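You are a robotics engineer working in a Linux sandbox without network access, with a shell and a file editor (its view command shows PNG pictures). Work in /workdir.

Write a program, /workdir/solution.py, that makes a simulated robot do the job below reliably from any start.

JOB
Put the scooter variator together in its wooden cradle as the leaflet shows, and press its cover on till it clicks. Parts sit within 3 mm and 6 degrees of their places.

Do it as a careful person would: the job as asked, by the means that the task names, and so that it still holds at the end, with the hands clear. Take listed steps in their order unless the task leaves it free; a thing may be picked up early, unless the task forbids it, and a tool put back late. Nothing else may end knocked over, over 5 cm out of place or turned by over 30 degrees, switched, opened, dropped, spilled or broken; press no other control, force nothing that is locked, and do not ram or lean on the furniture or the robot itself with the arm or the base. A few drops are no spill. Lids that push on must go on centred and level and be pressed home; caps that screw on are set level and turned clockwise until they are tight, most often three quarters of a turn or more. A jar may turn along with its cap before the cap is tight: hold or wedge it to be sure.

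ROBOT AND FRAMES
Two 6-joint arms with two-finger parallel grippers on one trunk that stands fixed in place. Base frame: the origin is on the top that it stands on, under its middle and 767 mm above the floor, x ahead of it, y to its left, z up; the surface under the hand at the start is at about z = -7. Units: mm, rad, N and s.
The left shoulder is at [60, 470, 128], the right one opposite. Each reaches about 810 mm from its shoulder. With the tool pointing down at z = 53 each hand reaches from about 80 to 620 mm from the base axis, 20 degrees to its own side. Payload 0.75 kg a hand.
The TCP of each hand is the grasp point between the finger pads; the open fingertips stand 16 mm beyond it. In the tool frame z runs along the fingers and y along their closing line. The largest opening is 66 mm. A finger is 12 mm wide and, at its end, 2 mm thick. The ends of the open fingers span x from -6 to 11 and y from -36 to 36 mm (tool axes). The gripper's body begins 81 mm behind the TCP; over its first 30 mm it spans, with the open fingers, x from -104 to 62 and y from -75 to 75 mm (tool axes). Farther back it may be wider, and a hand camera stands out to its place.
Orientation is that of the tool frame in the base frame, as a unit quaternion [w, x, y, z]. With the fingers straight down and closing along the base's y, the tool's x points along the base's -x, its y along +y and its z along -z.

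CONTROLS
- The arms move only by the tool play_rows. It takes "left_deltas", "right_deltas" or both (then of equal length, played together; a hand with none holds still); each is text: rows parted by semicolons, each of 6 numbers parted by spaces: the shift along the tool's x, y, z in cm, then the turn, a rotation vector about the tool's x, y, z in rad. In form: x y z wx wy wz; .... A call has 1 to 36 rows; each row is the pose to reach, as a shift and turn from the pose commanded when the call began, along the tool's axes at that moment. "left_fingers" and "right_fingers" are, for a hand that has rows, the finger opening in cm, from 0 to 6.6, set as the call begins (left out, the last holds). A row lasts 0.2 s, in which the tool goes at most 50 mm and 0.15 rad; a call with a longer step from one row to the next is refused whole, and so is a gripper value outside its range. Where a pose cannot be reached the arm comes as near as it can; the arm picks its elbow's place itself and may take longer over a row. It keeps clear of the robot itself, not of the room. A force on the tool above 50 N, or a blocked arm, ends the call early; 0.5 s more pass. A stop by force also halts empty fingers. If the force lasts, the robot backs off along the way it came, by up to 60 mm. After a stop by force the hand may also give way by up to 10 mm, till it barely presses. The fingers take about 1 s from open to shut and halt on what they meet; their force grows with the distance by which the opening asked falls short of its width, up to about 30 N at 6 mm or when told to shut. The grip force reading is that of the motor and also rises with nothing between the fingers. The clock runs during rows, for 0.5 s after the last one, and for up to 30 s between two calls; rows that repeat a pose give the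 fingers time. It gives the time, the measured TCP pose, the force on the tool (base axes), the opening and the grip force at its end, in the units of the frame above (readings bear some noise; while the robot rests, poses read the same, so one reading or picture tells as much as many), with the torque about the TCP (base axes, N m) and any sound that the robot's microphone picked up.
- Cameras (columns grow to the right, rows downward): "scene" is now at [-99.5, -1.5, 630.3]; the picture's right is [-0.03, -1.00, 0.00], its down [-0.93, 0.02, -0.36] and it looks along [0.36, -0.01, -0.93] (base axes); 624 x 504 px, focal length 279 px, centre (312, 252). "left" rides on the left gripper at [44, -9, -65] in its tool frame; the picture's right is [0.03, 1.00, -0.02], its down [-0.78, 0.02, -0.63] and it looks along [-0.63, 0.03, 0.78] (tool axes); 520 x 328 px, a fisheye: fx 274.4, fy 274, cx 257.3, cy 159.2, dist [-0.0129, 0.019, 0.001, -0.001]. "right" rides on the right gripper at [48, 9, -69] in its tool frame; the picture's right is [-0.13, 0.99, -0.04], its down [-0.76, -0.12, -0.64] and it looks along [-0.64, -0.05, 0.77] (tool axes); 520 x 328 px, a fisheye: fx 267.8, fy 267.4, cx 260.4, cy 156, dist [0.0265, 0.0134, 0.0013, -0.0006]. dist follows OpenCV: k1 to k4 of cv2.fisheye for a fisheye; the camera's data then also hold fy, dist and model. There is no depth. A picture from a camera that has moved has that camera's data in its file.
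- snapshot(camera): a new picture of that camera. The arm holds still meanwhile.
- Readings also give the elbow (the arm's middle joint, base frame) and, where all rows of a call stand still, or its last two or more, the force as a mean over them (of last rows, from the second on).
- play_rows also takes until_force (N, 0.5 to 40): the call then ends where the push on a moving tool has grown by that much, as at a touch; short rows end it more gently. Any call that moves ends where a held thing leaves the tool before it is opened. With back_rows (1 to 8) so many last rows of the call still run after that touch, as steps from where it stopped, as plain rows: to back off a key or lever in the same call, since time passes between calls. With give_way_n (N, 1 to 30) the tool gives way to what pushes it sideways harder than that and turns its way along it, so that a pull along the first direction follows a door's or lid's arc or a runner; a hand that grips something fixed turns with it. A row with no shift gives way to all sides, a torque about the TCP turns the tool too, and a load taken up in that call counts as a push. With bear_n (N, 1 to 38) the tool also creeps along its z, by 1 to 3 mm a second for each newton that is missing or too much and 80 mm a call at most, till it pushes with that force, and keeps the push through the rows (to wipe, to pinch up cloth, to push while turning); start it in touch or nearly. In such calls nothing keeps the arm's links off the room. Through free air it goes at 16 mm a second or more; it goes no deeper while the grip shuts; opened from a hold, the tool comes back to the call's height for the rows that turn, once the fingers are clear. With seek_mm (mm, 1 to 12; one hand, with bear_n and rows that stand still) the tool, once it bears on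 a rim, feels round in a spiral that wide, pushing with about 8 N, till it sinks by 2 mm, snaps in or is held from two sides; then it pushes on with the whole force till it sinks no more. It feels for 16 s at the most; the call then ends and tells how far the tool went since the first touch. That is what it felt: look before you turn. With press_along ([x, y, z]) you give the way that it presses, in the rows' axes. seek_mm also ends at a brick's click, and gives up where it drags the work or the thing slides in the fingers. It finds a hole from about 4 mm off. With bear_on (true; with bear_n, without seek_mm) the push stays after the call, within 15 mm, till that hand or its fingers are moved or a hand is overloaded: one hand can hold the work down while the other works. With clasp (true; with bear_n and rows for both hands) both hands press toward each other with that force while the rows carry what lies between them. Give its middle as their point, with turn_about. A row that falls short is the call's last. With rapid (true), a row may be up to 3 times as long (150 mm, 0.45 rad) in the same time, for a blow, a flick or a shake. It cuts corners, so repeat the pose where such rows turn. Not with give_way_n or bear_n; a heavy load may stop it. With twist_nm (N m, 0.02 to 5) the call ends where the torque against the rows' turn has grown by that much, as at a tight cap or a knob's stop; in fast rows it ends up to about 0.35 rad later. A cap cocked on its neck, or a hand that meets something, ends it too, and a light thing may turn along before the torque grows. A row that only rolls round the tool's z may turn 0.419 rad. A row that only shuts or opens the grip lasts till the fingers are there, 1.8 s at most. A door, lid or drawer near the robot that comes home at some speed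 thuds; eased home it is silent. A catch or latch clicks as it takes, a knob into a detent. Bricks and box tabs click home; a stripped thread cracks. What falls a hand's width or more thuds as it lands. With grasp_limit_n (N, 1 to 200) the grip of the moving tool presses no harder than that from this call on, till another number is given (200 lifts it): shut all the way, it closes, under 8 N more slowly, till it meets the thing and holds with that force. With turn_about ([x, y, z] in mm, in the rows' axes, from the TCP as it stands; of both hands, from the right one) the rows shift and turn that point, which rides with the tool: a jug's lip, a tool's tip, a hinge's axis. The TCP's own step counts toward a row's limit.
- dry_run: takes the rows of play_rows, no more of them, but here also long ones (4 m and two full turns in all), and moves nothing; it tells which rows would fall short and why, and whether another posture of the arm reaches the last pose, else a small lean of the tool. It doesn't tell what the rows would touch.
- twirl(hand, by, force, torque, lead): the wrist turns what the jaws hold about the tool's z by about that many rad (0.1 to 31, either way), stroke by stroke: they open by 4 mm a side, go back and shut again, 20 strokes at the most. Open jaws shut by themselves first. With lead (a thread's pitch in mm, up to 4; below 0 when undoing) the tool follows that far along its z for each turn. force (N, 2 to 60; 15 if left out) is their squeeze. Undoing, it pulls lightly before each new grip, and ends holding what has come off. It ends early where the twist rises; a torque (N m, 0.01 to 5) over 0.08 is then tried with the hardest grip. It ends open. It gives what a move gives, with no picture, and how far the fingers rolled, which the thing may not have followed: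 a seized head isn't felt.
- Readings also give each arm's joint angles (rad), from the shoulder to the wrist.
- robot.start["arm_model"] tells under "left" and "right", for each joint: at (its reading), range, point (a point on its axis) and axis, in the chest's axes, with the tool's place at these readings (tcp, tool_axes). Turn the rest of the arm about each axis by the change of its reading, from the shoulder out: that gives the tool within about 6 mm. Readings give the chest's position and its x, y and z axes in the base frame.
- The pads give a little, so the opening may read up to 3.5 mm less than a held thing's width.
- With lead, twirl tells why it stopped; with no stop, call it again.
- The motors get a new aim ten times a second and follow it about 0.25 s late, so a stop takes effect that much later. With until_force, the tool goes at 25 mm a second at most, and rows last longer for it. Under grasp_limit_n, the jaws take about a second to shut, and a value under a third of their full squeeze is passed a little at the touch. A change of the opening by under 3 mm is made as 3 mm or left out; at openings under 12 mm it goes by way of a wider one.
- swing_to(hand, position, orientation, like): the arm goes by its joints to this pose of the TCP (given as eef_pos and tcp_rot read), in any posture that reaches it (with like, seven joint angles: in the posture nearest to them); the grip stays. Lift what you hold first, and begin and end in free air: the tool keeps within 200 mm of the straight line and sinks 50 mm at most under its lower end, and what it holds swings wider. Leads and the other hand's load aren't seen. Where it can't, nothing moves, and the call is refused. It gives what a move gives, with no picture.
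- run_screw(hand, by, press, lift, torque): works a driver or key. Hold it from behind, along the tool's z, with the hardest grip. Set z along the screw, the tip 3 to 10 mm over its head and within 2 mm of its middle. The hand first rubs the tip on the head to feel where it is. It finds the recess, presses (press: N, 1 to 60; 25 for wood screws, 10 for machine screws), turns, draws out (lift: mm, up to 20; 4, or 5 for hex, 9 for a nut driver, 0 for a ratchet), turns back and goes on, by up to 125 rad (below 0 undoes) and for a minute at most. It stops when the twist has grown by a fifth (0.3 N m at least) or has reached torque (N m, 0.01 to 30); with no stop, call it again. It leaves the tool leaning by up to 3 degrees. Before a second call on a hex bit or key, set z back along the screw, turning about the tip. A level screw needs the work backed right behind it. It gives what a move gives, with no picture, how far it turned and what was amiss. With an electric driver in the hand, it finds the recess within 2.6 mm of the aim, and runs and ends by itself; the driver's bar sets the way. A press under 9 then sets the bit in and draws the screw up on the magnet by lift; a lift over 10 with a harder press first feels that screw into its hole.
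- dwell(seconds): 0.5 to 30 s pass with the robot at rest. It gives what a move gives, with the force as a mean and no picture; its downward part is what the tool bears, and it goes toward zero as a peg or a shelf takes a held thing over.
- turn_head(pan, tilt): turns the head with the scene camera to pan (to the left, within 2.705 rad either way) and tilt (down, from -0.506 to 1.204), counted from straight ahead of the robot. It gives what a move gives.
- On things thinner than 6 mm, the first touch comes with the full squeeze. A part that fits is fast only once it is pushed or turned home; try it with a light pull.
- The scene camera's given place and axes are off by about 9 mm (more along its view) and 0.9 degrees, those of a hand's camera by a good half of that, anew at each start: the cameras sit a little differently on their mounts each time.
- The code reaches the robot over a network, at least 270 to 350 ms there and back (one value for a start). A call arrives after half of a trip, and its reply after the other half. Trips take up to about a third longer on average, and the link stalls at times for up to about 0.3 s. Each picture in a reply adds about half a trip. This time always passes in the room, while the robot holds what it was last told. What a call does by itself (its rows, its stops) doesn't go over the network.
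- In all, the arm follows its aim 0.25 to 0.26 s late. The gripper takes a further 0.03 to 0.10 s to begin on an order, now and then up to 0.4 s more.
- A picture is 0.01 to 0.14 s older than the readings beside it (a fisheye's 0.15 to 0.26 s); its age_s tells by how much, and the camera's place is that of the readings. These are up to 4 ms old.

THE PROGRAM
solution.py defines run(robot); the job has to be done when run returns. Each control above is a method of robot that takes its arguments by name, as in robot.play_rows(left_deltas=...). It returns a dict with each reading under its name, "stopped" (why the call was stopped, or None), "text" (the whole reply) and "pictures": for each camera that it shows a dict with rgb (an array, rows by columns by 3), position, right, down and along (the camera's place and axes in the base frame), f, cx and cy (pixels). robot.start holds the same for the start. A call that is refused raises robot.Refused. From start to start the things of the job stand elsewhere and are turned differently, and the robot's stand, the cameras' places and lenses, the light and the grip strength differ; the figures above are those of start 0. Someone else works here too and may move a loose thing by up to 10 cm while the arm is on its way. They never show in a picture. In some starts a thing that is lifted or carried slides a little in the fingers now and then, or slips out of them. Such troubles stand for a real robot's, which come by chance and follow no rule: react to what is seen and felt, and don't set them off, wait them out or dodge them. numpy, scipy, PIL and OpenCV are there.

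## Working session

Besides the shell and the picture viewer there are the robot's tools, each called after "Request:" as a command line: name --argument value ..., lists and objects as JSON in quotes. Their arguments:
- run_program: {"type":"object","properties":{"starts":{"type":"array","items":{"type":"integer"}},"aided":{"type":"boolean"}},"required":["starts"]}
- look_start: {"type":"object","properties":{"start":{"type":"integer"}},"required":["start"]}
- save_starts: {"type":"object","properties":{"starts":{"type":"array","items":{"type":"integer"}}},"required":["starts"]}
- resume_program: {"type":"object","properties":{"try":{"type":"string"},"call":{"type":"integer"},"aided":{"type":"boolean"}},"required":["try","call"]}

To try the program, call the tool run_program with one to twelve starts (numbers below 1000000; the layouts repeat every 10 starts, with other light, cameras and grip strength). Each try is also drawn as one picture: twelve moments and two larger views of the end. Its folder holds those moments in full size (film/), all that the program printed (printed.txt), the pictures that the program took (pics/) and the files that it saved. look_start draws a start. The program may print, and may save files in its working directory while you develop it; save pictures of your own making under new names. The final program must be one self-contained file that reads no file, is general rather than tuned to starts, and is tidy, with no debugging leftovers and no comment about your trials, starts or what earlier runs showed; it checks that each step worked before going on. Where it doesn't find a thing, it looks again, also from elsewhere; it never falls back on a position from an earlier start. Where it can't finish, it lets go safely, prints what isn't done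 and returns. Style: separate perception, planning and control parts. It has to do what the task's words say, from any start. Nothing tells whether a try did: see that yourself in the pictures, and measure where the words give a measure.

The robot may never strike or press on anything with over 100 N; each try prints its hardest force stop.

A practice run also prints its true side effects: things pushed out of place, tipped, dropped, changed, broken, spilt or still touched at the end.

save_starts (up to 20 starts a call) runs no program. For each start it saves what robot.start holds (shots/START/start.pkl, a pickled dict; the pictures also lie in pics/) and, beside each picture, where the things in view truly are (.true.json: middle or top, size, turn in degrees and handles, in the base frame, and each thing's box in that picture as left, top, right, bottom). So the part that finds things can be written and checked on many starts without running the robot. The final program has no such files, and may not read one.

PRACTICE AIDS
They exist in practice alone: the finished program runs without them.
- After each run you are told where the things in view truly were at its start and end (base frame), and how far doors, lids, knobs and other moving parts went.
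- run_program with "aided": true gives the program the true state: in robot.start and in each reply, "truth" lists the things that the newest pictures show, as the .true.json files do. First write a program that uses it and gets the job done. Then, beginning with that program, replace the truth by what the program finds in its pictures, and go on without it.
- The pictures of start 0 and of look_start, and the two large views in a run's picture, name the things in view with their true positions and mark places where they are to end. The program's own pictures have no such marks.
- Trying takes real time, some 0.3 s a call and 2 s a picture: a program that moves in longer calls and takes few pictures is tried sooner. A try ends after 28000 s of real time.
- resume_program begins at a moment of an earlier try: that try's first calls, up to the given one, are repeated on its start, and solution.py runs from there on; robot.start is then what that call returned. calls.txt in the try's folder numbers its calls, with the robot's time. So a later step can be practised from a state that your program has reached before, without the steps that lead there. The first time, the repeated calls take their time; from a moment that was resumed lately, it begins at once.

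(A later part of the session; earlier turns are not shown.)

```bash
cd /workdir && cat src/20_views.py src/25_fit.py src/28_bench.py src/30_calibration.py
```

```text
# ======================================================================================
# Perception: pictures
# ======================================================================================

def sample(image, pixels):
    """Bilinear image values at pixel positions of any shape (..., 2)."""
    flat = np.asarray(pixels, np.float32).reshape(-1, 2)
    padded = np.zeros((len(flat) // 1024 + 1, 1024, 2), np.float32)
    padded.reshape(-1, 2)[:len(flat)] = flat
    values = cv2.remap(image, padded, None, cv2.INTER_LINEAR)
    values = values.reshape(-1, *image.shape[2:])[:len(flat)]
    return values.reshape(pixels.shape[:-1] + image.shape[2:])


def blur(image, sigma):
    return cv2.GaussianBlur(image.astype(np.float32), (0, 0), sigma)


def gradients(image, sigma):
    """Colour change per pixel, rightward and downward."""
    soft = blur(image, sigma)
    return [cv2.Scharr(soft, -1, *order, scale=1 / 32) for order in ((1, 0), (0, 1))]


def disc(radius):
    return cv2.getStructuringElement(cv2.MORPH_ELLIPSE, (2 * radius + 1, 2 * radius + 1))


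def told_camera_pose(picture):
    axes = np.transpose([picture["right"], picture["down"], picture["along"]])
    return pose_of(Rotation.from_matrix(axes).as_matrix(), picture["position"])


class Lens:
    """A pinhole or fisheye projection."""

    def __init__(self, picture):
        self.focal = np.array([picture["f"], picture.get("fy", picture["f"])])
        self.centre = np.array([picture["cx"], picture["cy"]])
        self.fisheye = picture.get("model") == "fisheye"
        self.terms = [*picture["dist"][::-1], 1.0] if self.fisheye else None

    def project(self, points):
        radius = np.hypot(points[..., 0], points[..., 1]) + 1e-9
        angle = np.minimum(np.arctan2(radius, points[..., 2]), 1.5)
        reach = angle * np.polyval(self.terms, angle ** 2) if self.fisheye else np.tan(angle)
        return points[..., :2] * (reach / radius)[..., None] * self.focal + self.centre

    def rays(self, pixels):
        flat = (np.asarray(pixels, float) - self.centre) / self.focal
        reach = length(flat) + 1e-9
        angle = reach if self.fisheye else np.arctan(reach)
        for _ in range(8 if self.fisheye else 0):
            angle = reach / np.polyval(self.terms, angle ** 2)
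        return np.concatenate([flat * (np.sin(angle) / reach)[..., None], np.cos(angle)[..., None]], -1)


class View:
    """A picture with the pose of its camera; for a hand camera also the state of that hand."""

    def __init__(self, picture, rig=None, joints=None, opening=None):
        self.rgb, self.lens = np.ascontiguousarray(picture["rgb"]), Lens(picture)
        self.picture, self.rig, self.joints, self.opening = picture, rig, joints, opening
        self.camera = told_camera_pose(picture)
        if rig:
            self.place()

    def place(self):
        """Takes over the present calibration of the arm."""
        self.tool = self.rig.tool_pose(self.joints)
        self.camera = self.tool @ self.rig.mount
        vars(self).pop("clear", None)

    @property
    def eye(self):
        return self.camera[:3, 3]

    def project(self, points):
        return self.lens.project((points - self.eye) @ self.camera[:3, :3])

    def rays(self, pixels):
        return self.lens.rays(pixels) @ self.camera[:3, :3].T

    def on_level(self, pixels, height):
        """Where the pixels' rays meet a level plane."""
        rays = self.rays(pixels)
        return self.eye + rays * ((height - self.eye[2]) / np.minimum(rays[..., 2], -0.05))[..., None]

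    @cached_property
    def evened(self):
        """The picture with its contrast evened out between light and dark."""
        return np.sqrt(self.rgb + np.float32(16)) * 24

    @cached_property
    def gradients(self):
        return gradients(self.evened, 0.7)

    @cached_property
    def grain(self):
        """The size of the gradient where the picture shows nothing but noise."""
        right, down = self.gradients
        return 1.0 + float(np.percentile(np.hypot(length(right), length(down))[:120], 25))

    @cached_property
    def edge_field(self):
        return edge_field(*self.gradients, 2.5 * self.grain)

    @cached_property
    def clear(self):
        """1 where the picture shows the room, 0 on the fingers and along the border."""
        mask = np.zeros(self.rgb.shape[:2], np.float32)
        mask[1:-1, 1:-1] = 1
        if self.rig:
            sections = np.array([Fingers(self.opening).section(depth) for depth in range(0, 96, 5)])
            for side in (1, -1):
                pixels = np.round(self.project(apply(self.tool, sections * (1, side, 1)))).astype(np.int32)
                for pair in itertools.pairwise(pixels):
                    cv2.fillConvexPoly(mask, cv2.convexHull(np.vstack(pair)), 0)
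        return cv2.erode(mask, disc(2))

    def shows(self, points):
        return sample(self.clear, self.project(np.asarray(points, float))) > 0.99

    def edge_strength(self, pixels, normals):
        """How much more the colour changes along the given directions than across them."""
        right, down = (sample(gradient, pixels) for gradient in self.gradients)
        cos, sin = normals[..., :1], normals[..., 1:]
        excess = (right * cos + down * sin) ** 2 - (down * cos - right * sin) ** 2
        return np.sqrt(np.maximum(excess.sum(-1), 0))


def edge_field(right, down, floor):
    """Edge directions as vectors of twice the angle; of length 1 where contrast is well over floor."""
    xx, yy, xy = (right * right).sum(-1), (down * down).sum(-1), (right * down).sum(-1)
    return np.dstack([xx - yy, 2 * xy]) / (xx + yy + floor ** 2)[..., None]


# ======================================================================================
# Perception: fitting edge models
# ======================================================================================

SIGHT_STEPS = np.r_[0.5, np.arange(1, 12), np.arange(12, 48, 1.6)]


def visible_edges(thing, view, blockers=()):
    """Points, pixels, picture normals and pixels per mm of the edge samples that a view shows."""
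    edges = np.vstack([thing.shape.edges, thing.shape.outlines(thing.to_own(view.eye))])
    edges = edges[view.shows(thing.to_base(edges[:, :3]))]
    points = thing.to_base(edges[:, :3])
    sight = points[:, None] + unit(view.eye - points)[:, None] * SIGHT_STEPS[:, None]
    free = ~np.any([body.contains(sight).any(1) for body in (thing, *blockers)], axis=0)
    points, tangents = points[free], edges[free, 3:] @ thing.pose[:3, :3].T
    pixels = view.project(points)
    along = view.project(points + 0.5 * tangents) - view.project(points - 0.5 * tangents)
    return points, pixels, unit(along)[:, ::-1] * (1, -1), length(along)


def doubled(normals):
    return np.c_[normals[:, 0] ** 2 - normals[:, 1] ** 2, 2 * normals[:, 0] * normals[:, 1]]


def nearest_edges(view, pixels, normals, reach):
    """For each sample, how far along its normal the picture's edge lies, and how sure that is."""
    offsets = np.arange(-reach - 0.5, reach + 0.6, 0.5)
    profile = view.edge_strength(pixels[:, None] + normals[:, None] * offsets[:, None], normals[:, None])
    before, here, after = profile[:, :-2], profile[:, 1:-1], profile[:, 2:]
    appeal = np.sqrt(here) * ((here > before) & (here >= after)) * np.exp(-(offsets[1:-1] / reach) ** 2)
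    best = np.arange(len(pixels)), appeal.argmax(1)
    before, here, after = before[best], here[best], after[best]
    between = 0.25 * (after - before) / np.maximum(2 * here - before - after, 1e-6)
    sureness = (appeal[best] > 0) * here ** 2 / (here ** 2 + (3 * view.grain) ** 2)
    return offsets[1:-1][best[1]] + np.clip(between, -0.25, 0.25), sureness


def assess(thing, views, blockers=()):
    """Sets the share of the thing's edges that the views bear out, and the evidence for it."""
    agreed = total = 0.0
    for view in views:
        _, pixels, normals, lengths = visible_edges(thing, view, blockers)
        agreed += (sample(view.edge_field, pixels) * doubled(normals)).sum(1) @ lengths
        total += lengths.sum()
    thing.match, thing.evidence = agreed / max(total, 25.0), agreed - 0.3 * total
    return thing


def fit(guess, views, freedom, reaches=(4, 3, 2, 1.5, 1.5), blockers=(), axes=np.eye(3), prior=None):
    """Moves a thing until its edges lie on those of the views.

    freedom gives the likely departure from prior (by default the guess): three shifts and
    three turns along axes, and optionally the scale.
    """
    freedom = np.r_[freedom, 0.0][:7]
    prior, thing = prior or guess, guess.at(guess.pose)
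    for reach in reaches:
        rows, misses, weights = [], [], []
        for view in views:
            points, pixels, normals, _ = visible_edges(thing, view, blockers)
            miss, sureness = nearest_edges(view, pixels, normals, reach)
            pull = np.stack([((view.project(points + 0.1 * e) - pixels) * normals).sum(1) * 10
                             for e in np.eye(3)], 1)
            lever = points - thing.position
            rows.append(np.c_[pull @ axes, np.cross(lever, pull) @ axes, (pull * lever).sum(1)])
            misses.append(miss)
            weights.append(sureness)
        rows, misses, weights = np.vstack(rows) * freedom, np.hstack(misses), np.hstack(weights)
        gone = np.r_[(thing.position - prior.position) @ axes,
                     untwist(thing.pose @ inverse(prior.pose))[3:] @ axes, thing.scale / prior.scale - 1]
        gone, step = gone / np.where(freedom > 0, freedom, np.inf), np.zeros(7)
        for tolerance in (reach, reach / 2, reach / 3):
            weighted = rows.T * (weights / (1 + ((misses - rows @ step) / tolerance) ** 2))
            step = np.linalg.solve(weighted @ rows + np.eye(7), weighted @ misses - gone)
        step = step * freedom
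        rotation = turn(axes @ step[3:6], 1.0)[:3, :3] @ thing.pose[:3, :3]
        thing = Thing(thing.shape, pose_of(rotation, thing.position + axes @ step[:3]),
                      thing.scale * (1 + step[6]))
    return assess(thing, views, blockers)


def sweep(guesses, views, offsets, softness=1.0, blockers=()):
    """Tries each guess at each offset; returns the guesses at their best offsets, best first."""
    fields = [blur(view.edge_field, softness) for view in views]
    found = []
    for guess in guesses:
        votes = np.zeros(len(offsets))
        for view, soft in zip(views, fields):
            points, _, normals, lengths = (part[::2] for part in visible_edges(guess, view, blockers))
            moved = sample(soft, view.project(points + offsets[:, None]))
            votes += ((moved * doubled(normals)).sum(-1) - 0.2) @ lengths
        found.append(guess.at(shift(*offsets[votes.argmax()]) @ guess.pose))
        found[-1].evidence = votes.max()
    return sorted(found, key=lambda thing: -thing.evidence)


def level_offsets(radius, step):
    steps = np.arange(-np.floor(radius / step), np.floor(radius / step) + 1) * step
    offsets = grid(steps, steps, [0])
    return offsets[length(offsets) <= radius + 0.01]


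# ======================================================================================
# Perception: the bench
# ======================================================================================

class Bench:
    """What is known of the work place: the board, the fixtures round it and the parts."""

    def __init__(self, board, shoulders):
        self.board, self.table = board, board.position[2] - BOARD.thickness
        self.pulley, self.loose, self.fitted, self.stands = None, [], [], []
        feet = [shift(*shoulder[:2]) for shoulder in shoulders]
        self.fixtures = [Thing(Shape(drum(55, -10, 25), drum(35, 0, 700),
                                     *[block(115, 115, -10, 20, pose=foot) for foot in feet],
                                     *[drum(85, 0, 170, foot) for foot in feet]), np.eye(4))]

    @property
    def leaflet(self):
        """The space kept free for the leaflet, which leans back from the board's far edge."""
        lean = shift(BOARD.half_x + 2) @ turn(Y, 33 * DEG) @ shift(40)
        return Thing(Shape(block(40, 255, -40, 350, pose=lean)), self.board.pose, self.board.scale)

    @property
    def parts(self):
        return [*filter(None, [self.pulley]), *self.fitted, *self.loose]

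    def missing(self, shape):
        return shape.count - sum(part.shape is shape for part in self.parts)

    def forget(self, part):
        (self.loose if part in self.loose else self.fitted).remove(part)

    def move_pulley(self, pulley):
        for part in self.fitted:
            part.pose = pulley.pose @ inverse(self.pulley.pose) @ part.pose
        self.pulley = pulley

    def move_board(self, board):
        for thing in (*self.parts, *self.stands):
            if self.off_board(thing.position) < 0:
                thing.pose = board.pose @ inverse(self.board.pose) @ thing.pose
        self.board = board

    def free_seats(self, shape):
        seats = [self.pulley.pose @ pose_of(seat[:3, :3], seat[:3, 3] * self.pulley.scale) for seat in shape.seats]
        return [seat for seat in seats
                if not any(part.shape is shape and length(part.position - seat[:3, 3]) < 8 for part in self.fitted)]

    def free_spots(self, part):
        """The roomiest places on the board to set a part down."""
        points = self.ground(5.0)
        aside = np.abs(self.board.to_own(points)[..., None, :2] - BOARD.grooves[:, :2]) - (11, BOARD.groove_half)
        rooms = [-self.off_board(points), aside.max(-1).min(-1), self.leaflet.distance(points) / 3]
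        rooms += [thing.distance(points + 8 * Z) / 2 for thing in (*self.parts, *self.stands, *self.fixtures)
                  if thing is not part]
        room, spots = np.min(rooms, axis=0), []
        while len(spots) < 4 and room.max() > part.shape.girth + 2:
            spots.append(points.reshape(-1, 3)[room.argmax()])
            room[length(points - spots[-1]) < 60] = 0
        return spots

    def on_pulley(self, part):
        return length((part.position - self.pulley.position)[:2]) < PULLEY.cradle_outer * part.scale

    def others(self, part):
        """The parts near enough to hide the given one."""
        return [other for other in self.parts if other is not part and other.distance(part.position) < 70]

    def off_board(self, points):
        """How far points lie outside the board's outline; below zero within it."""
        return (np.abs(self.board.to_own(points)[..., :2]) - (BOARD.half_x, BOARD.half_y)).max(-1)

    def wedges(self, part):
        """Whether the part is a roller that lies across a groove, its faces pinched by the rails."""
        aside = np.abs(self.board.to_own(part.position) - BOARD.grooves)
        return (part.shape is ROLLER and abs(part.pose[:3, 1] @ self.board.pose[:3, 0]) > 0.97
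                and (aside < (4, BOARD.groove_half + 6, 14)).all(1).any())

    def level(self, points):
        """The height of the board or the table under points."""
        return np.where(self.off_board(points) < 0, self.board.position[2], self.table)

    def ground(self, cell, middle=None, reach=130):
        """A map of points on the board and the table: all round the board, or round a point."""
        xs, ys = np.arange(-300, 190, cell), np.arange(-420, 480, cell)
        if middle is not None:
            xs, ys = apply(inverse(self.board.pose), middle)[:2, None] + np.arange(-reach, reach, cell)
        points = apply(self.board.pose, grid(xs, ys, [0])).reshape(len(xs), len(ys), 3)
        points[..., 2] = self.level(points)
        return points

    def distance(self, points, ignore=()):
        """How far points are from everything but the ignored things."""
        bodies = [self.board, self.leaflet, *self.fixtures, *self.stands]
        bodies += [part for part in self.parts if length(points - part.position).min() < 110]
        return np.min([points[..., 2] - self.table,
                       *[body.distance(points) for body in bodies if body not in ignore]], axis=0)


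# ======================================================================================
# Perception: calibrating the arms and their cameras
# ======================================================================================

class Rig:
    """An arm's kinematics and camera mount, with corrections to what the robot tells of them."""
    likely_errors = np.r_[0.03, 0.01, 0.01, 0.03, 0.03, 0.03,       # zeros of the joints
                          4.0, 4.0, 4.0, 0.008, 0.008, 0.008,       # shift and turn of the camera
                          2.0, 2.0, 2.0, 0.003, 0.003,              # shift and tilt of the shoulder
                          0.005, 0.005, 0.005]                      # bending under the arm's weight

    def __init__(self, start, hand):
        self.hand, self.chain = hand, Chain(start, hand)
        self.told_mount = inverse(self.chain.start_pose) @ told_camera_pose(start["pictures"][hand])
        self.adjust(np.zeros_like(self.likely_errors))

    def adjust(self, errors, stand=np.eye(4)):
        shoulder = shift(*self.chain.shoulder)
        self.errors = errors
        self.mount = shift(*errors[6:9]) @ self.told_mount @ turn(errors[9:12], 1.0)
        self.base = stand @ shoulder @ twist([*errors[12:17], 0]) @ inverse(shoulder)

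    def offsets(self, joints):
        upper, fore, hand = np.sin(np.cumsum(joints[[1, 2, 4]]) + (0.2, 0, 0))
        shoulder, elbow, wrist = self.errors[17:] * (1.4 * upper + fore + 0.3 * hand - 1.2, fore + 0.3 * hand - 0.9, hand)
        return self.errors[:6] + (0, shoulder, elbow, 0, wrist, 0)

    def tool_pose(self, joints):
        return self.base @ self.chain.forward(joints + self.offsets(joints))

    def joints_for(self, pose):
        joints = self.chain.solve(inverse(self.base) @ pose)
        return joints - self.offsets(joints - self.errors[:6])

    def room(self, pose):
        return self.chain.room(self.joints_for(pose))


def sight_fingers(views):
    """Finds the fingers in the mean of one hand's pictures, and moves its camera mount to suit.

    Returns a function that gives the misses on the fingers' outline with the present mount.
    """
    rig, first = views[0].rig, views[0]
    picture = dict(first.picture, rgb=np.mean([view.rgb for view in views], 0).astype(np.uint8))
    mean = View(picture, rig, first.joints, np.median([view.opening for view in views]))
    mean.clear = np.ones_like(mean.clear)
    steps = np.arange(-14, 14.1, 1.0)
    fingers = sweep([Thing(Fingers(mean.opening), mean.tool)], [mean], grid(steps, steps, steps[::2]), 2.0)[0]
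    fingers = fit(fingers, [mean], (5, 5, 5, 0.01, 0.01, 0.01), (8, 6, 4, 3, 2, 1.5))
    if fingers.match < 0.5:
        raise Setback(f"the {rig.hand} camera doesn't show its fingers")
    points, pixels, normals, _ = visible_edges(fingers, mean)
    points, mount = fingers.to_own(points), inverse(fingers.pose) @ mean.camera
    rig.adjust(np.r_[rig.errors[:6], (mount - rig.told_mount)[:3, 3],
                     untwist(inverse(rig.told_mount) @ mount)[3:], rig.errors[12:]])
    return lambda: ((mean.lens.project(apply(inverse(rig.mount), points)) - pixels) * normals).sum(1)


def patch_shift(window, patch):
    """Where a patch lies in a window, from its middle; None without a good and sharp match."""
    scores = cv2.matchTemplate(window, patch, cv2.TM_CCOEFF_NORMED)
    _, best, _, (x, y) = cv2.minMaxLoc(scores)
    if best < 0.8 or min(x, y) == 0 or max(x, y) == len(scores) - 1:
        return None
    near = scores[y - 1:y + 2, x - 1:x + 2].astype(float)
    cross = (near[2, 2] + near[0, 0] - near[0, 2] - near[2, 0]) / 4
    curve = np.array([[near[1, 0] + near[1, 2] - 2 * best, cross], [cross, near[0, 1] + near[2, 1] - 2 * best]])
    if np.linalg.eigvalsh(curve)[1] > -0.025:
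        return None
    slope = (near[1, 2] - near[1, 0]) / 2, (near[2, 1] - near[0, 1]) / 2
    return (x, y) - np.linalg.solve(curve, slope) - len(scores) // 2


class Marks:
    """Stains, corners and other marks on the ground, each seen in several views."""
    half = 11

    def __init__(self, views, ground, reach, count):
        """ground is a map of points; marks are sought within reach cells, count of them a view."""
        maps = [self.flattened(view, ground) for view in views]
        wide, tracks = self.half + reach, []
        fresh = np.zeros(ground.shape[:2], np.uint8)
        fresh[wide:-wide, wide:-wide] = 1
        for own, (image, valid) in enumerate(maps):
            corners = cv2.goodFeaturesToTrack(np.tanh(image / 6), count, 0.02, self.half,
                                              mask=valid & fresh, blockSize=11)
            for x, y in [] if corners is None else corners[:, 0].astype(int):
                patch = image[y - self.half:y + self.half + 1, x - self.half:x + self.half + 1]
                track = [(own, x, y)]
                for other, (rival, usable) in enumerate(maps):
                    if other != own and usable[y, x]:
                        step = patch_shift(rival[y - wide:y + wide + 1, x - wide:x + wide + 1], patch)
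                        if step is not None and usable[round(y + step[1]), round(x + step[0])]:
                            track.append((other, x + step[0], y + step[1]))
                if len(track) >= 3:
                    tracks.append(track)
                    cv2.circle(fresh, (x, y), 4, 0, -1)
        if len(tracks) < 20:
            raise Setback("the hand cameras show too few marks to calibrate the arms")
        sightings, sizes = np.vstack(tracks), [len(track) for track in tracks]
        self.views, self.seer = views, sightings[:, 0].astype(int)
        self.mark, self.firsts = np.repeat(np.arange(len(tracks)), sizes), np.cumsum([0, *sizes[:-1]])
        points = np.stack([ndimage.map_coordinates(ground[..., k], sightings.T[:0:-1], order=1)
                           for k in range(3)], 1)
        cameras = np.array([view.camera for view in views])[self.seer]
        self.sights = np.einsum("nij,ni->nj", cameras[:, :3, :3], points - cameras[:, :3, 3])
        self.trust = np.ones(len(points))

    def flattened(self, view, ground):
        """The view's fine detail laid on the ground, and where that is fit for matching."""
        pixels, sight = view.project(ground), view.eye - ground
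        valid = (sample(view.clear, pixels) > 0.99) & (sight[..., 2] > 0.5 * length(sight))
        image = sample(blur(view.rgb.mean(2), 0.5), pixels)
        kernel = np.ones((2 * self.half + 5,) * 2)
        return blur(image, 0.8) - blur(image, 4), cv2.erode(valid.astype(np.uint8), kernel, borderValue=0)

    def triangulate(self):
        """The marks' places, how unsure their heights are, and each sighting's miss in pixels."""
        for view in self.views:
            view.place()
        cameras, focal = np.array([view.camera for view in self.views])[self.seer], self.views[0].lens.focal[0]
        eyes, rays = cameras[:, :3, 3], np.einsum("nij,nj->ni", cameras[:, :3, :3], unit(self.sights))
        pulls = np.eye(3) - rays[:, :, None] * rays[:, None]
        pulls *= ((self.trust * focal / length(self.sights)) ** 2)[:, None, None]
        spread = np.linalg.inv(np.add.reduceat(pulls, self.firsts) + 1e-12 * np.eye(3))
        points = (spread @ np.add.reduceat(pulls @ eyes[..., None], self.firsts))[..., 0]
        return points, np.sqrt(spread[:, 2, 2] + 1), np.cross(rays, unit(points[self.mark] - eyes)) * focal


def calibrate(views, bench):
    """Finds the rigs' errors, the stand's tilt and the table's height, such that all views agree."""
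    rigs = list(dict.fromkeys(view.rig for view in views))
    finger_misses = [sight_fingers([view for view in views if view.rig is rig]) for rig in rigs]
    state = np.r_[np.hstack([rig.errors / Rig.likely_errors for rig in rigs]), 0, 0, bench.table]

    def adopt(state):
        for rig, errors in zip(rigs, state[:-3].reshape(len(rigs), -1)):
            rig.adjust(errors * Rig.likely_errors, turn((*state[-3:-1], 0), 0.01))
        for view in views:
            view.place()
        bench.table = state[-1]

    def misses(state, marks, on_table, noise):
        adopt(state)
        points, _, sighted = marks.triangulate()
        return np.r_[(sighted * marks.trust[:, None]).ravel(), (points[:, 2] - bench.table) * on_table,
                     np.hstack([miss() for miss in finger_misses]) * 0.7, state[:-1] * noise]

    for cell, reach, count, noises in ((1.6, 24, 25, (8, 4, 2, 1)), (0.9, 6, 40, (1, 0.5, 0.3)),
                                       (0.7, 3, 60, (0.3, 0.25, 0.25))):
        adopt(state)
        marks = Marks(views, bench.ground(cell), reach, count)
        for noise in noises:
            for _ in range(3):
                points, unsure, sighted = marks.triangulate()
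                marks.trust = 1 / np.hypot(1, length(sighted) / noise)
            rise = (points[:, 2] - bench.table) / unsure
            terms = marks, (bench.off_board(points) > 15) / unsure / (1 + (rise / noise / 1.5) ** 2), noise
            now = misses(state, *terms)
            slopes = [(misses(state + nudge, *terms) - now) * 1000 for nudge in np.eye(len(state)) / 1000]
            state = state - np.linalg.lstsq(np.transpose(slopes), now, rcond=None)[0]
            adopt(state)
    if np.median(length(marks.triangulate()[2])) > 1.0:
        raise Setback("the arms could not be calibrated")
```

```bash
cd /workdir && cat src/35_find.py src/40_assembly.py src/50_plan.py src/55_transfer.py
```

```text
# ======================================================================================
# Perception: finding the parts
# ======================================================================================

def overhead(views, points):
    """Colours and edge field of the views merged on a map; what lies at its points comes out sharp."""
    colours, edges = (np.zeros((*points.shape[:2], depth), np.float32) for depth in (3, 2))
    total = 1e-6
    for view in views:
        pixels, sight = view.project(points), view.eye - points
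        weight = np.clip(unit(sight)[..., 2] - 0.4, 0, 1) * (200 / length(sight)) ** 4
        weight = np.float32(weight * (sample(view.clear, pixels) > 0.99))[..., None]
        image = sample(view.evened, pixels)
        colours += weight * image
        edges += weight * edge_field(*gradients(image, 0.6), 2.5 * view.grain)
        total = total + weight
    return colours / total, edges / (total + 0.03)


def roundness(edges, radius, width):
    """For each cell of an edge field, the share of a circle round it that runs along edges."""
    steps = np.arange(-int(radius + 2 * width), int(radius + 2 * width) + 1)
    spokes = grid(steps, steps)[:, ::-1]
    band = np.exp(-0.5 * ((length(spokes) - radius) / width) ** 2)
    kernels = (doubled(unit(spokes)).T * band / band.sum()).reshape(2, len(steps), len(steps))
    return sum(cv2.filter2D(edges[..., k], -1, kernels[k]) for k in (0, 1))


def peaks(score, points, floor, spacing):
    """The points at which a map's score is highest within spacing cells, best first."""
    found = (score > floor) & (score == cv2.dilate(score, disc(spacing)))
    return points[found][np.argsort(-score[found])]


def likely_spots(shape, scale, colours, edges, points):
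    """Points of a merged map that have the shape's girth and, for small parts, its colour."""
    cell = length(points[1, 0, :2] - points[0, 0, :2])
    score = np.maximum(roundness(edges, shape.girth * scale / cell, (1 + shape.girth / 40) / cell), 0)
    if shape is ROLLER:
        yellow = blur(shape.tint(colours), 3 / cell)
        score *= np.clip(cv2.morphologyEx(yellow, cv2.MORPH_TOPHAT, disc(round(15 / cell))) / 90, 0, 1) ** 2
    if shape is SLIDE:
        white = blur(shape.tint(colours), 0.8)
        lighter = np.minimum(white - 2.0 * cv2.medianBlur(np.uint8(white / 2), round(14 / cell) * 2 + 1),
                             cv2.morphologyEx(white, cv2.MORPH_TOPHAT, disc(round(10 / cell))))
        angular = blur(length(edges), 4 / cell) - length(blur(edges, 4 / cell)) / 2
        score = angular * np.sqrt(blur(np.maximum(lighter, 0), 3.5 / cell) / 100)
    return peaks(score, points, 0.12, round(shape.girth / cell))


def best_views(views, point, blockers, count=4):
    """Near views of a point, from different sides."""
    def hidden(view):
        sight = point + np.outer(np.arange(10, 120, 3), unit(view.eye - point))
        return any(body.contains(sight).any() for body in blockers)

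    def appeal(view):
        novelty = min([0.7, *(angle_between(view.eye - point, other.eye - point) for other in chosen)])
        return (0.4 + novelty) / length(view.eye - point) ** 2

    chosen, rest = [], [view for view in views if view.shows(point) and unit(view.eye - point)[2] > 0.35
                        and not hidden(view)]
    while rest and len(chosen) < count:
        chosen.append(rest.pop(np.argmax([appeal(view) for view in rest])))
    return chosen


def locate(shape, scale, ground, views, blockers=(), radius=6.5):
    """The way of resting near a point on the ground that the views bear out best."""
    guesses = [Thing(shape, pose_of(rest[:3, :3], ground + scale * rest[:3, 3]), scale) for rest in shape.rests]
    rivals = []
    for guess in sweep(guesses, views, level_offsets(radius, 1.5), 1.0, blockers):
        if len(rivals) < 6 and all(length(untwist(inverse(rival.pose) @ guess.pose)[3:]) > 0.6 for rival in rivals):
            rivals.append(guess)
    fits = [fit(guess, views, (3, 3, 2, 0.02, 0.02, 0.2), (3, 2, 1.5, 1.5), blockers) for guess in rivals]
    return max(fits, key=lambda thing: thing.evidence)


FOUND = 0.36        # the least match that counts as seeing a part
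SURE = 0.5          # the same in views from close by
MAP_HEIGHT = 13.5   # all parts have their widest outline at about this height


def find_board(views, height):
    """The blue patch whose outline comes closest to a rectangle of the board's size."""
    cell, best = 2.0, None
    plane = grid(np.arange(-100, 700, cell), np.arange(-600, 600, cell), [height]).reshape(-1, int(1200 / cell), 3)
    blueness = blur(np.log1p(overhead(views, plane)[0]) @ np.float32([-2, 0, 2]), 1.0)
    for threshold in np.arange(-0.2, 1.0, 0.04):
        mask = cv2.morphologyEx(np.uint8(blueness > threshold), cv2.MORPH_OPEN, disc(1))
        for outline in cv2.findContours(mask, cv2.RETR_EXTERNAL, cv2.CHAIN_APPROX_SIMPLE)[0]:
            if cv2.contourArea(outline) * cell ** 2 < BOARD.half_x * BOARD.half_y:
                continue
            corners = cv2.boxPoints(cv2.minAreaRect(outline))[:, ::-1] * cell + plane[0, 0, :2]
            short, long = sorted(np.diff(corners[:3], axis=0), key=length)
            scales = np.array([length(short) / BOARD.half_x, length(long) / BOARD.half_y]) / 2
            filled = cv2.contourArea(cv2.convexHull(outline)) * cell ** 2 / length(short) / length(long)
            match = 1 - np.abs(np.log(scales)).sum() - 3 * (1 - filled)
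            if match > (best.match if best else 0.65):
                pose = shift(*corners.mean(0), height) @ turn(Z, wrap(heading(short), np.pi))
                best = Thing(BOARD, pose, scales[1], match)
    return best


def measure_board(bench, views):
    """Finds the exact place of the board, and from its size that of the parts."""
    rough = find_board(views, bench.table + BOARD.thickness) or bench.board
    fits = [fit(Thing(BOARD, rough.pose, rough.scale + more), views, (5, 5, 1, 0, 0, 0.02, 0.03), (8, 6, 4, 3, 2, 1.5))
            for more in (0, 0.015, 0.03)]
    board = max(fits, key=lambda board: board.match)
    if board.match < FOUND:
        raise Setback("the parts board was not found")
    return board


def find_pulley(bench, views):
    points = bench.ground(1.25, bench.board.position) + MAP_HEIGHT * Z
    for spot in likely_spots(PULLEY, bench.board.scale, *overhead(views, points), points)[:3]:
        seeing = best_views(views, spot, (), 10)
        pulley = locate(PULLEY, bench.board.scale, spot - MAP_HEIGHT * Z, seeing[:5])
        if pulley.match > FOUND:
            return fit(pulley, seeing, (2, 2, 2, 0.005, 0.005, 0.05, 0.003))
    raise Setback("the pulley was not found")


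def take_stock(bench, views, middle=None):
    """Strikes out the loose parts that have gone, and adds those that have turned up."""
    points = bench.ground(1.25, middle) + MAP_HEIGHT * Z
    merged, scale = overhead(views, points), bench.pulley.scale
    for part in list(bench.loose):
        seeing = best_views(views, part.position, bench.others(part))
        if len(seeing) > 1 and not bench.on_pulley(part) and (middle is None or length((part.position - middle)[:2]) < 70):
            if fit(part, seeing, (1, 1, 1, 0.01, 0.01, 0.05), (3, 2, 1.5), bench.others(part)).match < FOUND:
                bench.loose.remove(part)
    for shape in (COVER, PLATE, ROLLER, SLIDE):
        tries = bench.missing(shape) + 8
        for spot in likely_spots(shape, scale, *merged, points):
            if bench.missing(shape) < 1 or not tries:
                break
            near = [part for part in bench.parts if part.distance(spot) < 70]
            if bench.distance(spot[None])[0] > 2 and (seeing := best_views(views, spot, near)):
                tries -= 1
                part = locate(shape, scale, spot - MAP_HEIGHT * Z, seeing, near)
                LOG('   cand',shape.name,spot,len(seeing),round(part.match,2))
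                if part.match > (FOUND if len(seeing) > 1 else SURE):
                    bench.loose.append(part)
                    if shape is PLATE and part.position[2] > bench.board.position[2] + 5:
                        bench.stands = [Thing(STAND, part.pose, scale)]


# ======================================================================================
# Perception: the assembly and the part in the fingers
# ======================================================================================

def track_pulley(bench, views):
    """Takes in how the pulley has turned in its cradle, and how the board has moved with all on it."""
    old = bench.pulley
    moved = sweep([old], views, level_offsets(20, 1.5), 1.5, bench.fitted)[0]
    guesses = [old.at(moved.pose @ turn(Z, angle * DEG)) for angle in range(-24, 25, 2)]
    guess = sweep(guesses, views, level_offsets(1.5, 0.75), 1.0, bench.fitted)[0]
    inside = [part.at(guess.pose @ inverse(old.pose) @ part.pose) for part in bench.fitted]
    pulley = fit(guess, views, (1, 1, 0.5, 0.002, 0.002, 0.03), blockers=inside)
    LOG('  track',untwist(inverse(old.pose)@pulley.pose)*K6,'%.2f'%pulley.match)
    if pulley.match < FOUND:
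        raise Setback("the pulley is no longer where it was")
    way = (pulley.position - old.position)[:2]
    if length(way) > 2.5:
        board = bench.board.at(shift(*way) @ bench.board.pose)
        bench.move_board(fit(board, views, (0.1, 0.1, 0, 0, 0, 0.03), (8, 6, 4, 3, 2, 1.5)))
    bench.move_pulley(pulley)


def sits(part, seat):
    """Whether a part is well within what its seat allows."""
    miss = inverse(seat) @ part.pose
    if part.shape is ROLLER:
        angle = np.arccos(min(1.0, abs(miss[1, 1])))
    elif part.shape is COVER:
        angle = angle_between(miss[:3, 2], Z)
    else:
        angle = min(length(untwist(miss @ twin)[3:]) for twin in part.shape.twins)
    return length(miss[:2, 3]) < 2.4 and miss[2, 3] < part.shape.play[0] and angle < part.shape.play[1] * DEG


def find_stray(bench, shape, views):
    """The best guess at a part that lies askew in or on the pulley."""
    steps, scale = np.arange(-63, 64, 1.5), bench.pulley.scale
    points = bench.pulley.to_base(grid(steps, steps, np.arange(-9, 20, 1.5)))
    points = points[sum(view.shows(points) for view in views) > 1]
    score = sum(sample(blur(shape.tint(view.evened), 6) * view.clear, view.project(points)) for view in views)
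    score /= sum(view.shows(points) for view in views)
    taken, fits = [part.position for part in bench.parts if part.shape is shape], []
    for _ in range(3):
        for spot in taken:
            score[length(points - spot) < 12] = -np.inf
        taken.append(points[score.argmax()])
        guesses = [Thing(shape, shift(*taken[-1]) @ tumble, scale) for tumble in shape.tumbles]
        for guess in sweep(guesses, views, grid(*[np.arange(-4, 4.1, 2)] * 3), 2.0)[:12]:
            fits.append(fit(guess, views, (3, 3, 3, 0.3, 0.3, 0.3), (6, 5, 4, 3, 2, 1.5, 1.5), bench.others(guess)))
        if max(part.match for part in fits) > SURE:
            break
    return max(fits, key=lambda part: part.evidence)


def check_seats(bench, shape, views):
    """Takes in which seats hold a part of this shape; those that sit badly count as loose."""
    bench.fitted = [part for part in bench.fitted if part.shape is not shape]
    bench.loose = [part for part in bench.loose if part.shape is not shape or not bench.on_pulley(part)]
    under, seats = [bench.pulley, *bench.fitted], bench.free_seats(shape)

    def take_in(part):
        LOG('    seen',REL(bench.pulley,part),'%.2f'%part.match,any(sits(part,seat) for seat in seats)) if part.match>0.4 else 0
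        if part.match > SURE:
            (bench.fitted if any(sits(part, seat) for seat in seats) else bench.loose).append(part)
        return part.match > SURE

    for seat in seats:
        take_in(fit(Thing(shape, seat, bench.pulley.scale), views, (1.5, 1.5, 1, 0.02, 0.02, 0.06), blockers=under))
    while shape.count > 1 and bench.missing(shape) > 0 and take_in(find_stray(bench, shape, views)):
        pass


def sight_load(load, view):
    """The held part as the hand's camera shows it; load is where it was last, in the tool frame."""
    return fit(load.at(view.tool @ load.pose), [view], (1, 0.3, 0.5, 0.02, 0.1, 0.03), axes=view.tool[:3, :3])


# ======================================================================================
# Planning
# ======================================================================================

WIDE = 66.0                             # the largest finger opening
HOVER = 32.0                            # the height from which parts are picked up and put in
fingers_at = cache(Fingers)
OPEN_HAND = fingers_at(WIDE)
SIGHT_LINE = unit(np.array([-0.52, 0.0, 0.85]))     # from a hand camera, past the fingertips


def hand_pose(tips, yaw, pitch=0.0, roll=0.0):
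    """The tool pose with its fingertips at a point; a positive pitch turns the camera downward."""
    return shift(*tips) @ turn(Z, yaw) @ turn(Y, np.pi + pitch) @ turn(X, roll) @ shift(*-Fingers.tips)


def parking_pose(rig):
    return hand_pose(rig.chain.shoulder + (230, 0, 45), 0)


def tips_of(pose):
    return apply(pose, Fingers.tips)


def clearance(bench, pose, fingers, ignore=()):
    """The gap between the hand and anything else, less an allowance that grows toward the wrist."""
    allowance = 0.04 * (Fingers.tips[2] - fingers.surface[:, 2])
    return (bench.distance(apply(pose, fingers.surface), ignore) - allowance).min()


def straight(start, goal, step):
    """Poses that take the fingertips along a line, ending with goal."""
    spin, way = untwist(inverse(start) @ goal)[3:], tips_of(goal) - tips_of(start)
    count = int(max(length(way) / step, length(spin) / min(0.12, step / 100))) + 1
    return [pose_of(start[:3, :3], tips_of(start) + way * k / count) @ turn(spin, k / count)
            @ shift(*-Fingers.tips) for k in range(1, count + 1)]


def crossing(rig, start, goal):
    """Like straight, but the hand turns the way that its joints allow."""
    first, last, way = rig.joints_for(start), rig.joints_for(goal), tips_of(goal) - tips_of(start)
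    shares = np.linspace(0, 1, 9)
    spin = max(length(untwist(inverse(a) @ b)[3:]) for a, b in
               itertools.pairwise(rig.tool_pose(first + (last - first) * share) for share in shares))
    shares = np.linspace(0, 1, int(max(length(way) / 30, spin * 8 / 0.135)) + 2)[1:]
    return [pose_of(rig.tool_pose(first + (last - first) * share)[:3, :3], tips_of(start) + way * share)
            @ shift(*-Fingers.tips) for share in shares]


def playable(rig, poses):
    joints = np.array([rig.joints_for(pose) for pose in poses])
    rooms = [rig.chain.room(angles) for angles in joints]
    return min(rooms) >= min(0, rooms[0]) and np.abs(np.diff(joints, axis=0)).max(initial=0) < 0.6


def plan_route(rig, bench, start, goal, opening, load=None):
    """The lowest safe way up, across and down to goal; load is a held thing, in the tool frame.

    Where the hand has no room to turn on that way, it does so high over its own side of the board.
    """
    fingers, shoulder, top = Fingers(opening), rig.chain.shoulder, max(tips_of(start)[2], tips_of(goal)[2])

    def gap(pose):
        carried = [bench.distance(apply(pose, load.to_base(load.shape.edges[::3, :3]))).min()] if load else []
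        return min([clearance(bench, pose, fingers), *carried])

    def in_the_open(pose):
        spot = bench.board.to_base((-15, 150 * np.sign(shoulder[1]), 120))
        swing = turn(Z, heading(spot - shoulder) - heading(tips_of(pose) - shoulder))
        return shift(*spot) @ swing @ shift(*-tips_of(pose)) @ pose

    best, widest = None, min(1.0, gap(start) - 2)
    ways = [([], more) for more in (-np.inf, -60, -30, 0, 15, 30, 50, 80, 120)]
    for detour, more in ways + [([in_the_open(start), in_the_open(goal)], more) for more in (0, 40, 80)]:
        up, over = (shift(z=max(0, top + more - tips_of(pose)[2])) @ pose for pose in (start, goal))
        across = [pose for pair in itertools.pairwise([up, *detour, over]) for pose in crossing(rig, *pair)]
        route = [*straight(start, up, 20)[:-1], up, *across[:-1], over, *straight(over, goal, 20)]
        if playable(rig, [start, *route]) and (narrowest := min(map(gap, [up, *across]))) > widest + len(detour):
            best, widest = route, narrowest
        if widest > 9:
            break
    return best


def viewpoint(rig, target, distance, yaw, pitch, roll=0.0):
    """The tool pose from which the camera sees target between the open fingers."""
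    rotation = hand_pose((0, 0, 0), yaw, pitch, roll)[:3, :3]
    return pose_of(rotation, target - rotation @ (rig.mount[:3, 3] * (1, 0, 1) + SIGHT_LINE * distance))


def usable(rig, bench, pose, gap=12):
    return rig.room(pose) > 0.12 and clearance(bench, pose, OPEN_HAND) > gap


def plan_survey(rig, bench, variant=0):
    """Viewpoints that show this hand's side of the bench from many directions."""
    side = np.sign(rig.chain.shoulder[1])
    spots = [(40, 330), (-60, 300), (-170, 240), (-50, 180), (50, 200), (60, 70), (-30, 60), (-160, 110),
             (-140, -20), (-50, 130), (-150, 190), (0, 260), (-110, 280), (70, 320)]
    poses = []
    for index, (x, y) in enumerate(spots):
        target = apply(bench.board.pose, (x, y if side > 0 else -0.8 * y, 0))
        phase = index / (len(spots) - 1)
        wish = np.array([(phase - 0.5) * 4.2 * side * (-1) ** variant, (0.45, 0.0, 0.25)[(index + variant) % 3],
                         (-0.3, 0.3)[index % 2], 215])
        options = wish + grid(np.arange(-1.5, 1.6, 0.25), (0, -0.2, 0.2), (0, -wish[2]), (0, 30))
        for yaw, pitch, roll, distance in options[np.argsort(np.abs(options - wish) @ (1, 2, 2, 0.01))]:
            pose = viewpoint(rig, target, distance, heading(target - rig.chain.shoulder) + yaw, pitch, roll)
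            if usable(rig, bench, pose, 35) and apply(pose, OPEN_HAND.surface)[:, 2].min() > bench.table + 95:
                poses.append(pose)
                break
    return poses


def plan_looks(rig, bench, start, target, nearest, count=3):
    """Viewpoints that show a point from different sides, with little travel between them."""
    options = []
    for distance, yaw, pitch, roll in grid(nearest + np.array([0, 30, 70]), np.arange(12) * 30 * DEG,
                                           (-0.3, 0.0, 0.3, 0.6), (-0.4, 0.0, 0.4)):
        pose = viewpoint(rig, target, distance, yaw, pitch, roll)
        sight = unit(apply(pose, rig.mount[:3, 3]) - target)
        if rig.room(pose) > 0.12 and sight[2] > 0.6:
            options.append((pose, sight, rig.joints_for(pose), distance / 150 + abs(sight[2] - 0.83)))
    poses, sights, joints = [], [], rig.joints_for(start)
    while options and len(poses) < count:
        options.sort(key=lambda option: min([0.8, *(angle_between(option[1], s) for s in sights)])
                     - option[3] - 0.08 * length(option[2] - joints))
        while options:
            pose, sight, reached, _ = options.pop()
            if usable(rig, bench, pose) and bench.distance(target + np.outer(range(25, 120, 5), sight)).min() > 5:
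                poses, sights, joints = [*poses, pose], [*sights, sight], reached
                break
    return poses


def plan_rocking(rig, bench, pose, roller):
    """Tool poses that roll a held roller to and fro along its groove, by about a turn in all."""
    axis, poses = roller.pose[:3, 1], []
    for side in (1, -1):
        out = []
        for angle in side * np.arange(0, 0.5, 0.08):
            rolled = shift(*roller.position + 6 * angle * np.cross(axis, Z)) @ turn(axis, angle)
            rolled = rolled @ shift(*-roller.position) @ pose
            if out and (rig.room(rolled) < 0.08 or clearance(bench, rolled, fingers_at(2 * ROLLER.radius)) < 0):
                break
            out.append(rolled)
        poses += (out + out[-2::-1])[1:]
    return [pose, *poses * (72 // max(len(poses), 1))]


@dataclass
class Transfer:
    """A way to move a part: the hand, its pose and opening for the grasp, and the part's pose at the end."""
    rig: Rig
    part: Thing
    grasp: np.ndarray
    width: float
    opening: float
    goal: np.ndarray


def grasps(part, grips):
    """Tool poses that pinch a part between opposite sides, with the width between them."""
    for (axis, width, depth), side, pitch in itertools.product(grips, (1, -1), range(-40, 49, 8)):
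        across = side * part.pose[:3, :3] @ axis
        if abs(across[2]) < 0.5:
            down = unit(across * across[2] - Z)
            rotation = pose_of(np.c_[np.cross(across, down), across, down]) @ turn(Y, pitch * DEG)
            if part.shape is ROLLER:
                tips = part.position + depth * rotation[:3, 2]
            else:
                tips = part.to_base(part.shape.pinch * Z) + (4 * length(rotation[:2, 2]) - depth) * Z
            yield shift(*tips) @ rotation @ shift(*-Fingers.tips), width * part.scale


def strain(rig, pose, lean=52 * DEG):
    """How awkward a working pose is: tilted, or near the end of the arm's range."""
    if -pose[2, 2] < np.cos(lean) or abs(pose[2, 1]) > 0.5:
        return np.inf
    room = min(rig.room(pose), rig.room(shift(z=1.5 * HOVER) @ pose))
    return 4 * (1 + pose[2, 2]) + 3 * max(0, 0.6 - room) if room > 0.1 else np.inf


class Planner:
    """Chooses how to move a part. The first rig is preferred; after setbacks the choice is varied."""

    def __init__(self, rigs, bench, setbacks=0):
        self.rigs, self.bench = rigs, bench
        self.variety, self.random = min(0.1 * setbacks, 0.5), np.random.default_rng(setbacks)

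    def transfer(self, part, goals, grips=None, lean=52 * DEG):
        """The easiest way to bring a part to one of the goal poses, or None; lean limits the tilt there."""
        def cramp(pose, opening):
            gap = clearance(self.bench, pose, fingers_at(opening), [part])
            return 0.3 * max(0, 3 - gap) if gap > 0.6 else np.inf

        best, least = None, np.inf
        starts = [(strain(rig, grasp) + 0.3 * rank + self.random.uniform(0, self.variety), rig, grasp, width)
                  for rank, rig in enumerate(self.rigs) for grasp, width in grasps(part, grips or part.shape.grips)]
        for cost, rig, grasp, width in sorted(starts, key=lambda start: start[0]):
            if cost >= least:
                break
            more, opening = min((cramp(grasp, width + spare) + 2 / spare, width + spare) for spare in (4.0, 9.0))
            hold = inverse(part.pose) @ grasp
            for goal in goals if cost + more < least else ():
                total = cost + more + 1.5 * strain(rig, goal @ hold, lean)
                if total < least and (total := total + cramp(goal @ hold, width + 3)) < least:
                    best, least = Transfer(rig, part, grasp, width, opening, goal), total
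        return best

    def fitting(self, part):
        """A move into a free seat. Rollers are let go just above it, as the fingers don't fit the channel."""
        shape = part.shape
        goals = [shift(z=3 * (shape is ROLLER)) @ seat @ twin
                 for seat in self.bench.free_seats(shape) for twin in shape.twins]
        choices = [shape.grips[:1], [ROLLER.shallow_grip]] if shape is ROLLER else [shape.grips]
        return next(filter(None, (self.transfer(part, goals, grips, 26 * DEG) for grips in choices)), None)

    def unwedging(self, roller):
        """A move that takes a roller by its rim and lays it along the rails."""
        goals = [roller.pose @ turn(roller.pose[2, :3], side * np.pi / 2) for side in (1, -1)]
        return self.transfer(roller, goals, ROLLER.grips[1:2])

    def turning(self, part):
        """A move to a free spot: one that rights the part if possible, else one that prepares for that."""
        spots = self.bench.free_spots(part)
        if move := self.righting(part, spots):
            return move
        goals = self.rests(part, spots[:2], part.shape.rests)
        moves = filter(None, (self.transfer(part, [goals[k]]) for k in self.random.permutation(len(goals))))
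        for move in itertools.islice(moves, 12):
            if self.fitting(part.at(move.goal)) or self.righting(part.at(move.goal), spots):
                return move
        return self.transfer(part, goals)

    def righting(self, part, spots):
        """A move that turns a part toward its proper face; it may fall the last few degrees."""
        merit = part.shape.uprightness
        rests = [rest for rest in part.shape.rests if merit(rest) > merit(part.pose) + 0.1]
        moves = (self.transfer(part, self.rests(part, spots, rests, short * DEG)) for short in (4, 10, 16))
        return next(filter(None, moves), None) if rests else None

    @staticmethod
    def rests(part, spots, rests, short=0.0):
        """Poses on the spots, each that angle short of the turn from the part's present face to a rest."""
        poses = [rest @ twin for rest in rests[::2] for twin in part.shape.twins]
        return [shift(*spot + part.scale * pose[:3, 3])
                @ turn(np.cross(pose[:3, :3] @ part.pose[2, :3], Z), short) @ pose_of(pose[:3, :3])
                for spot in spots for pose in poses]
```

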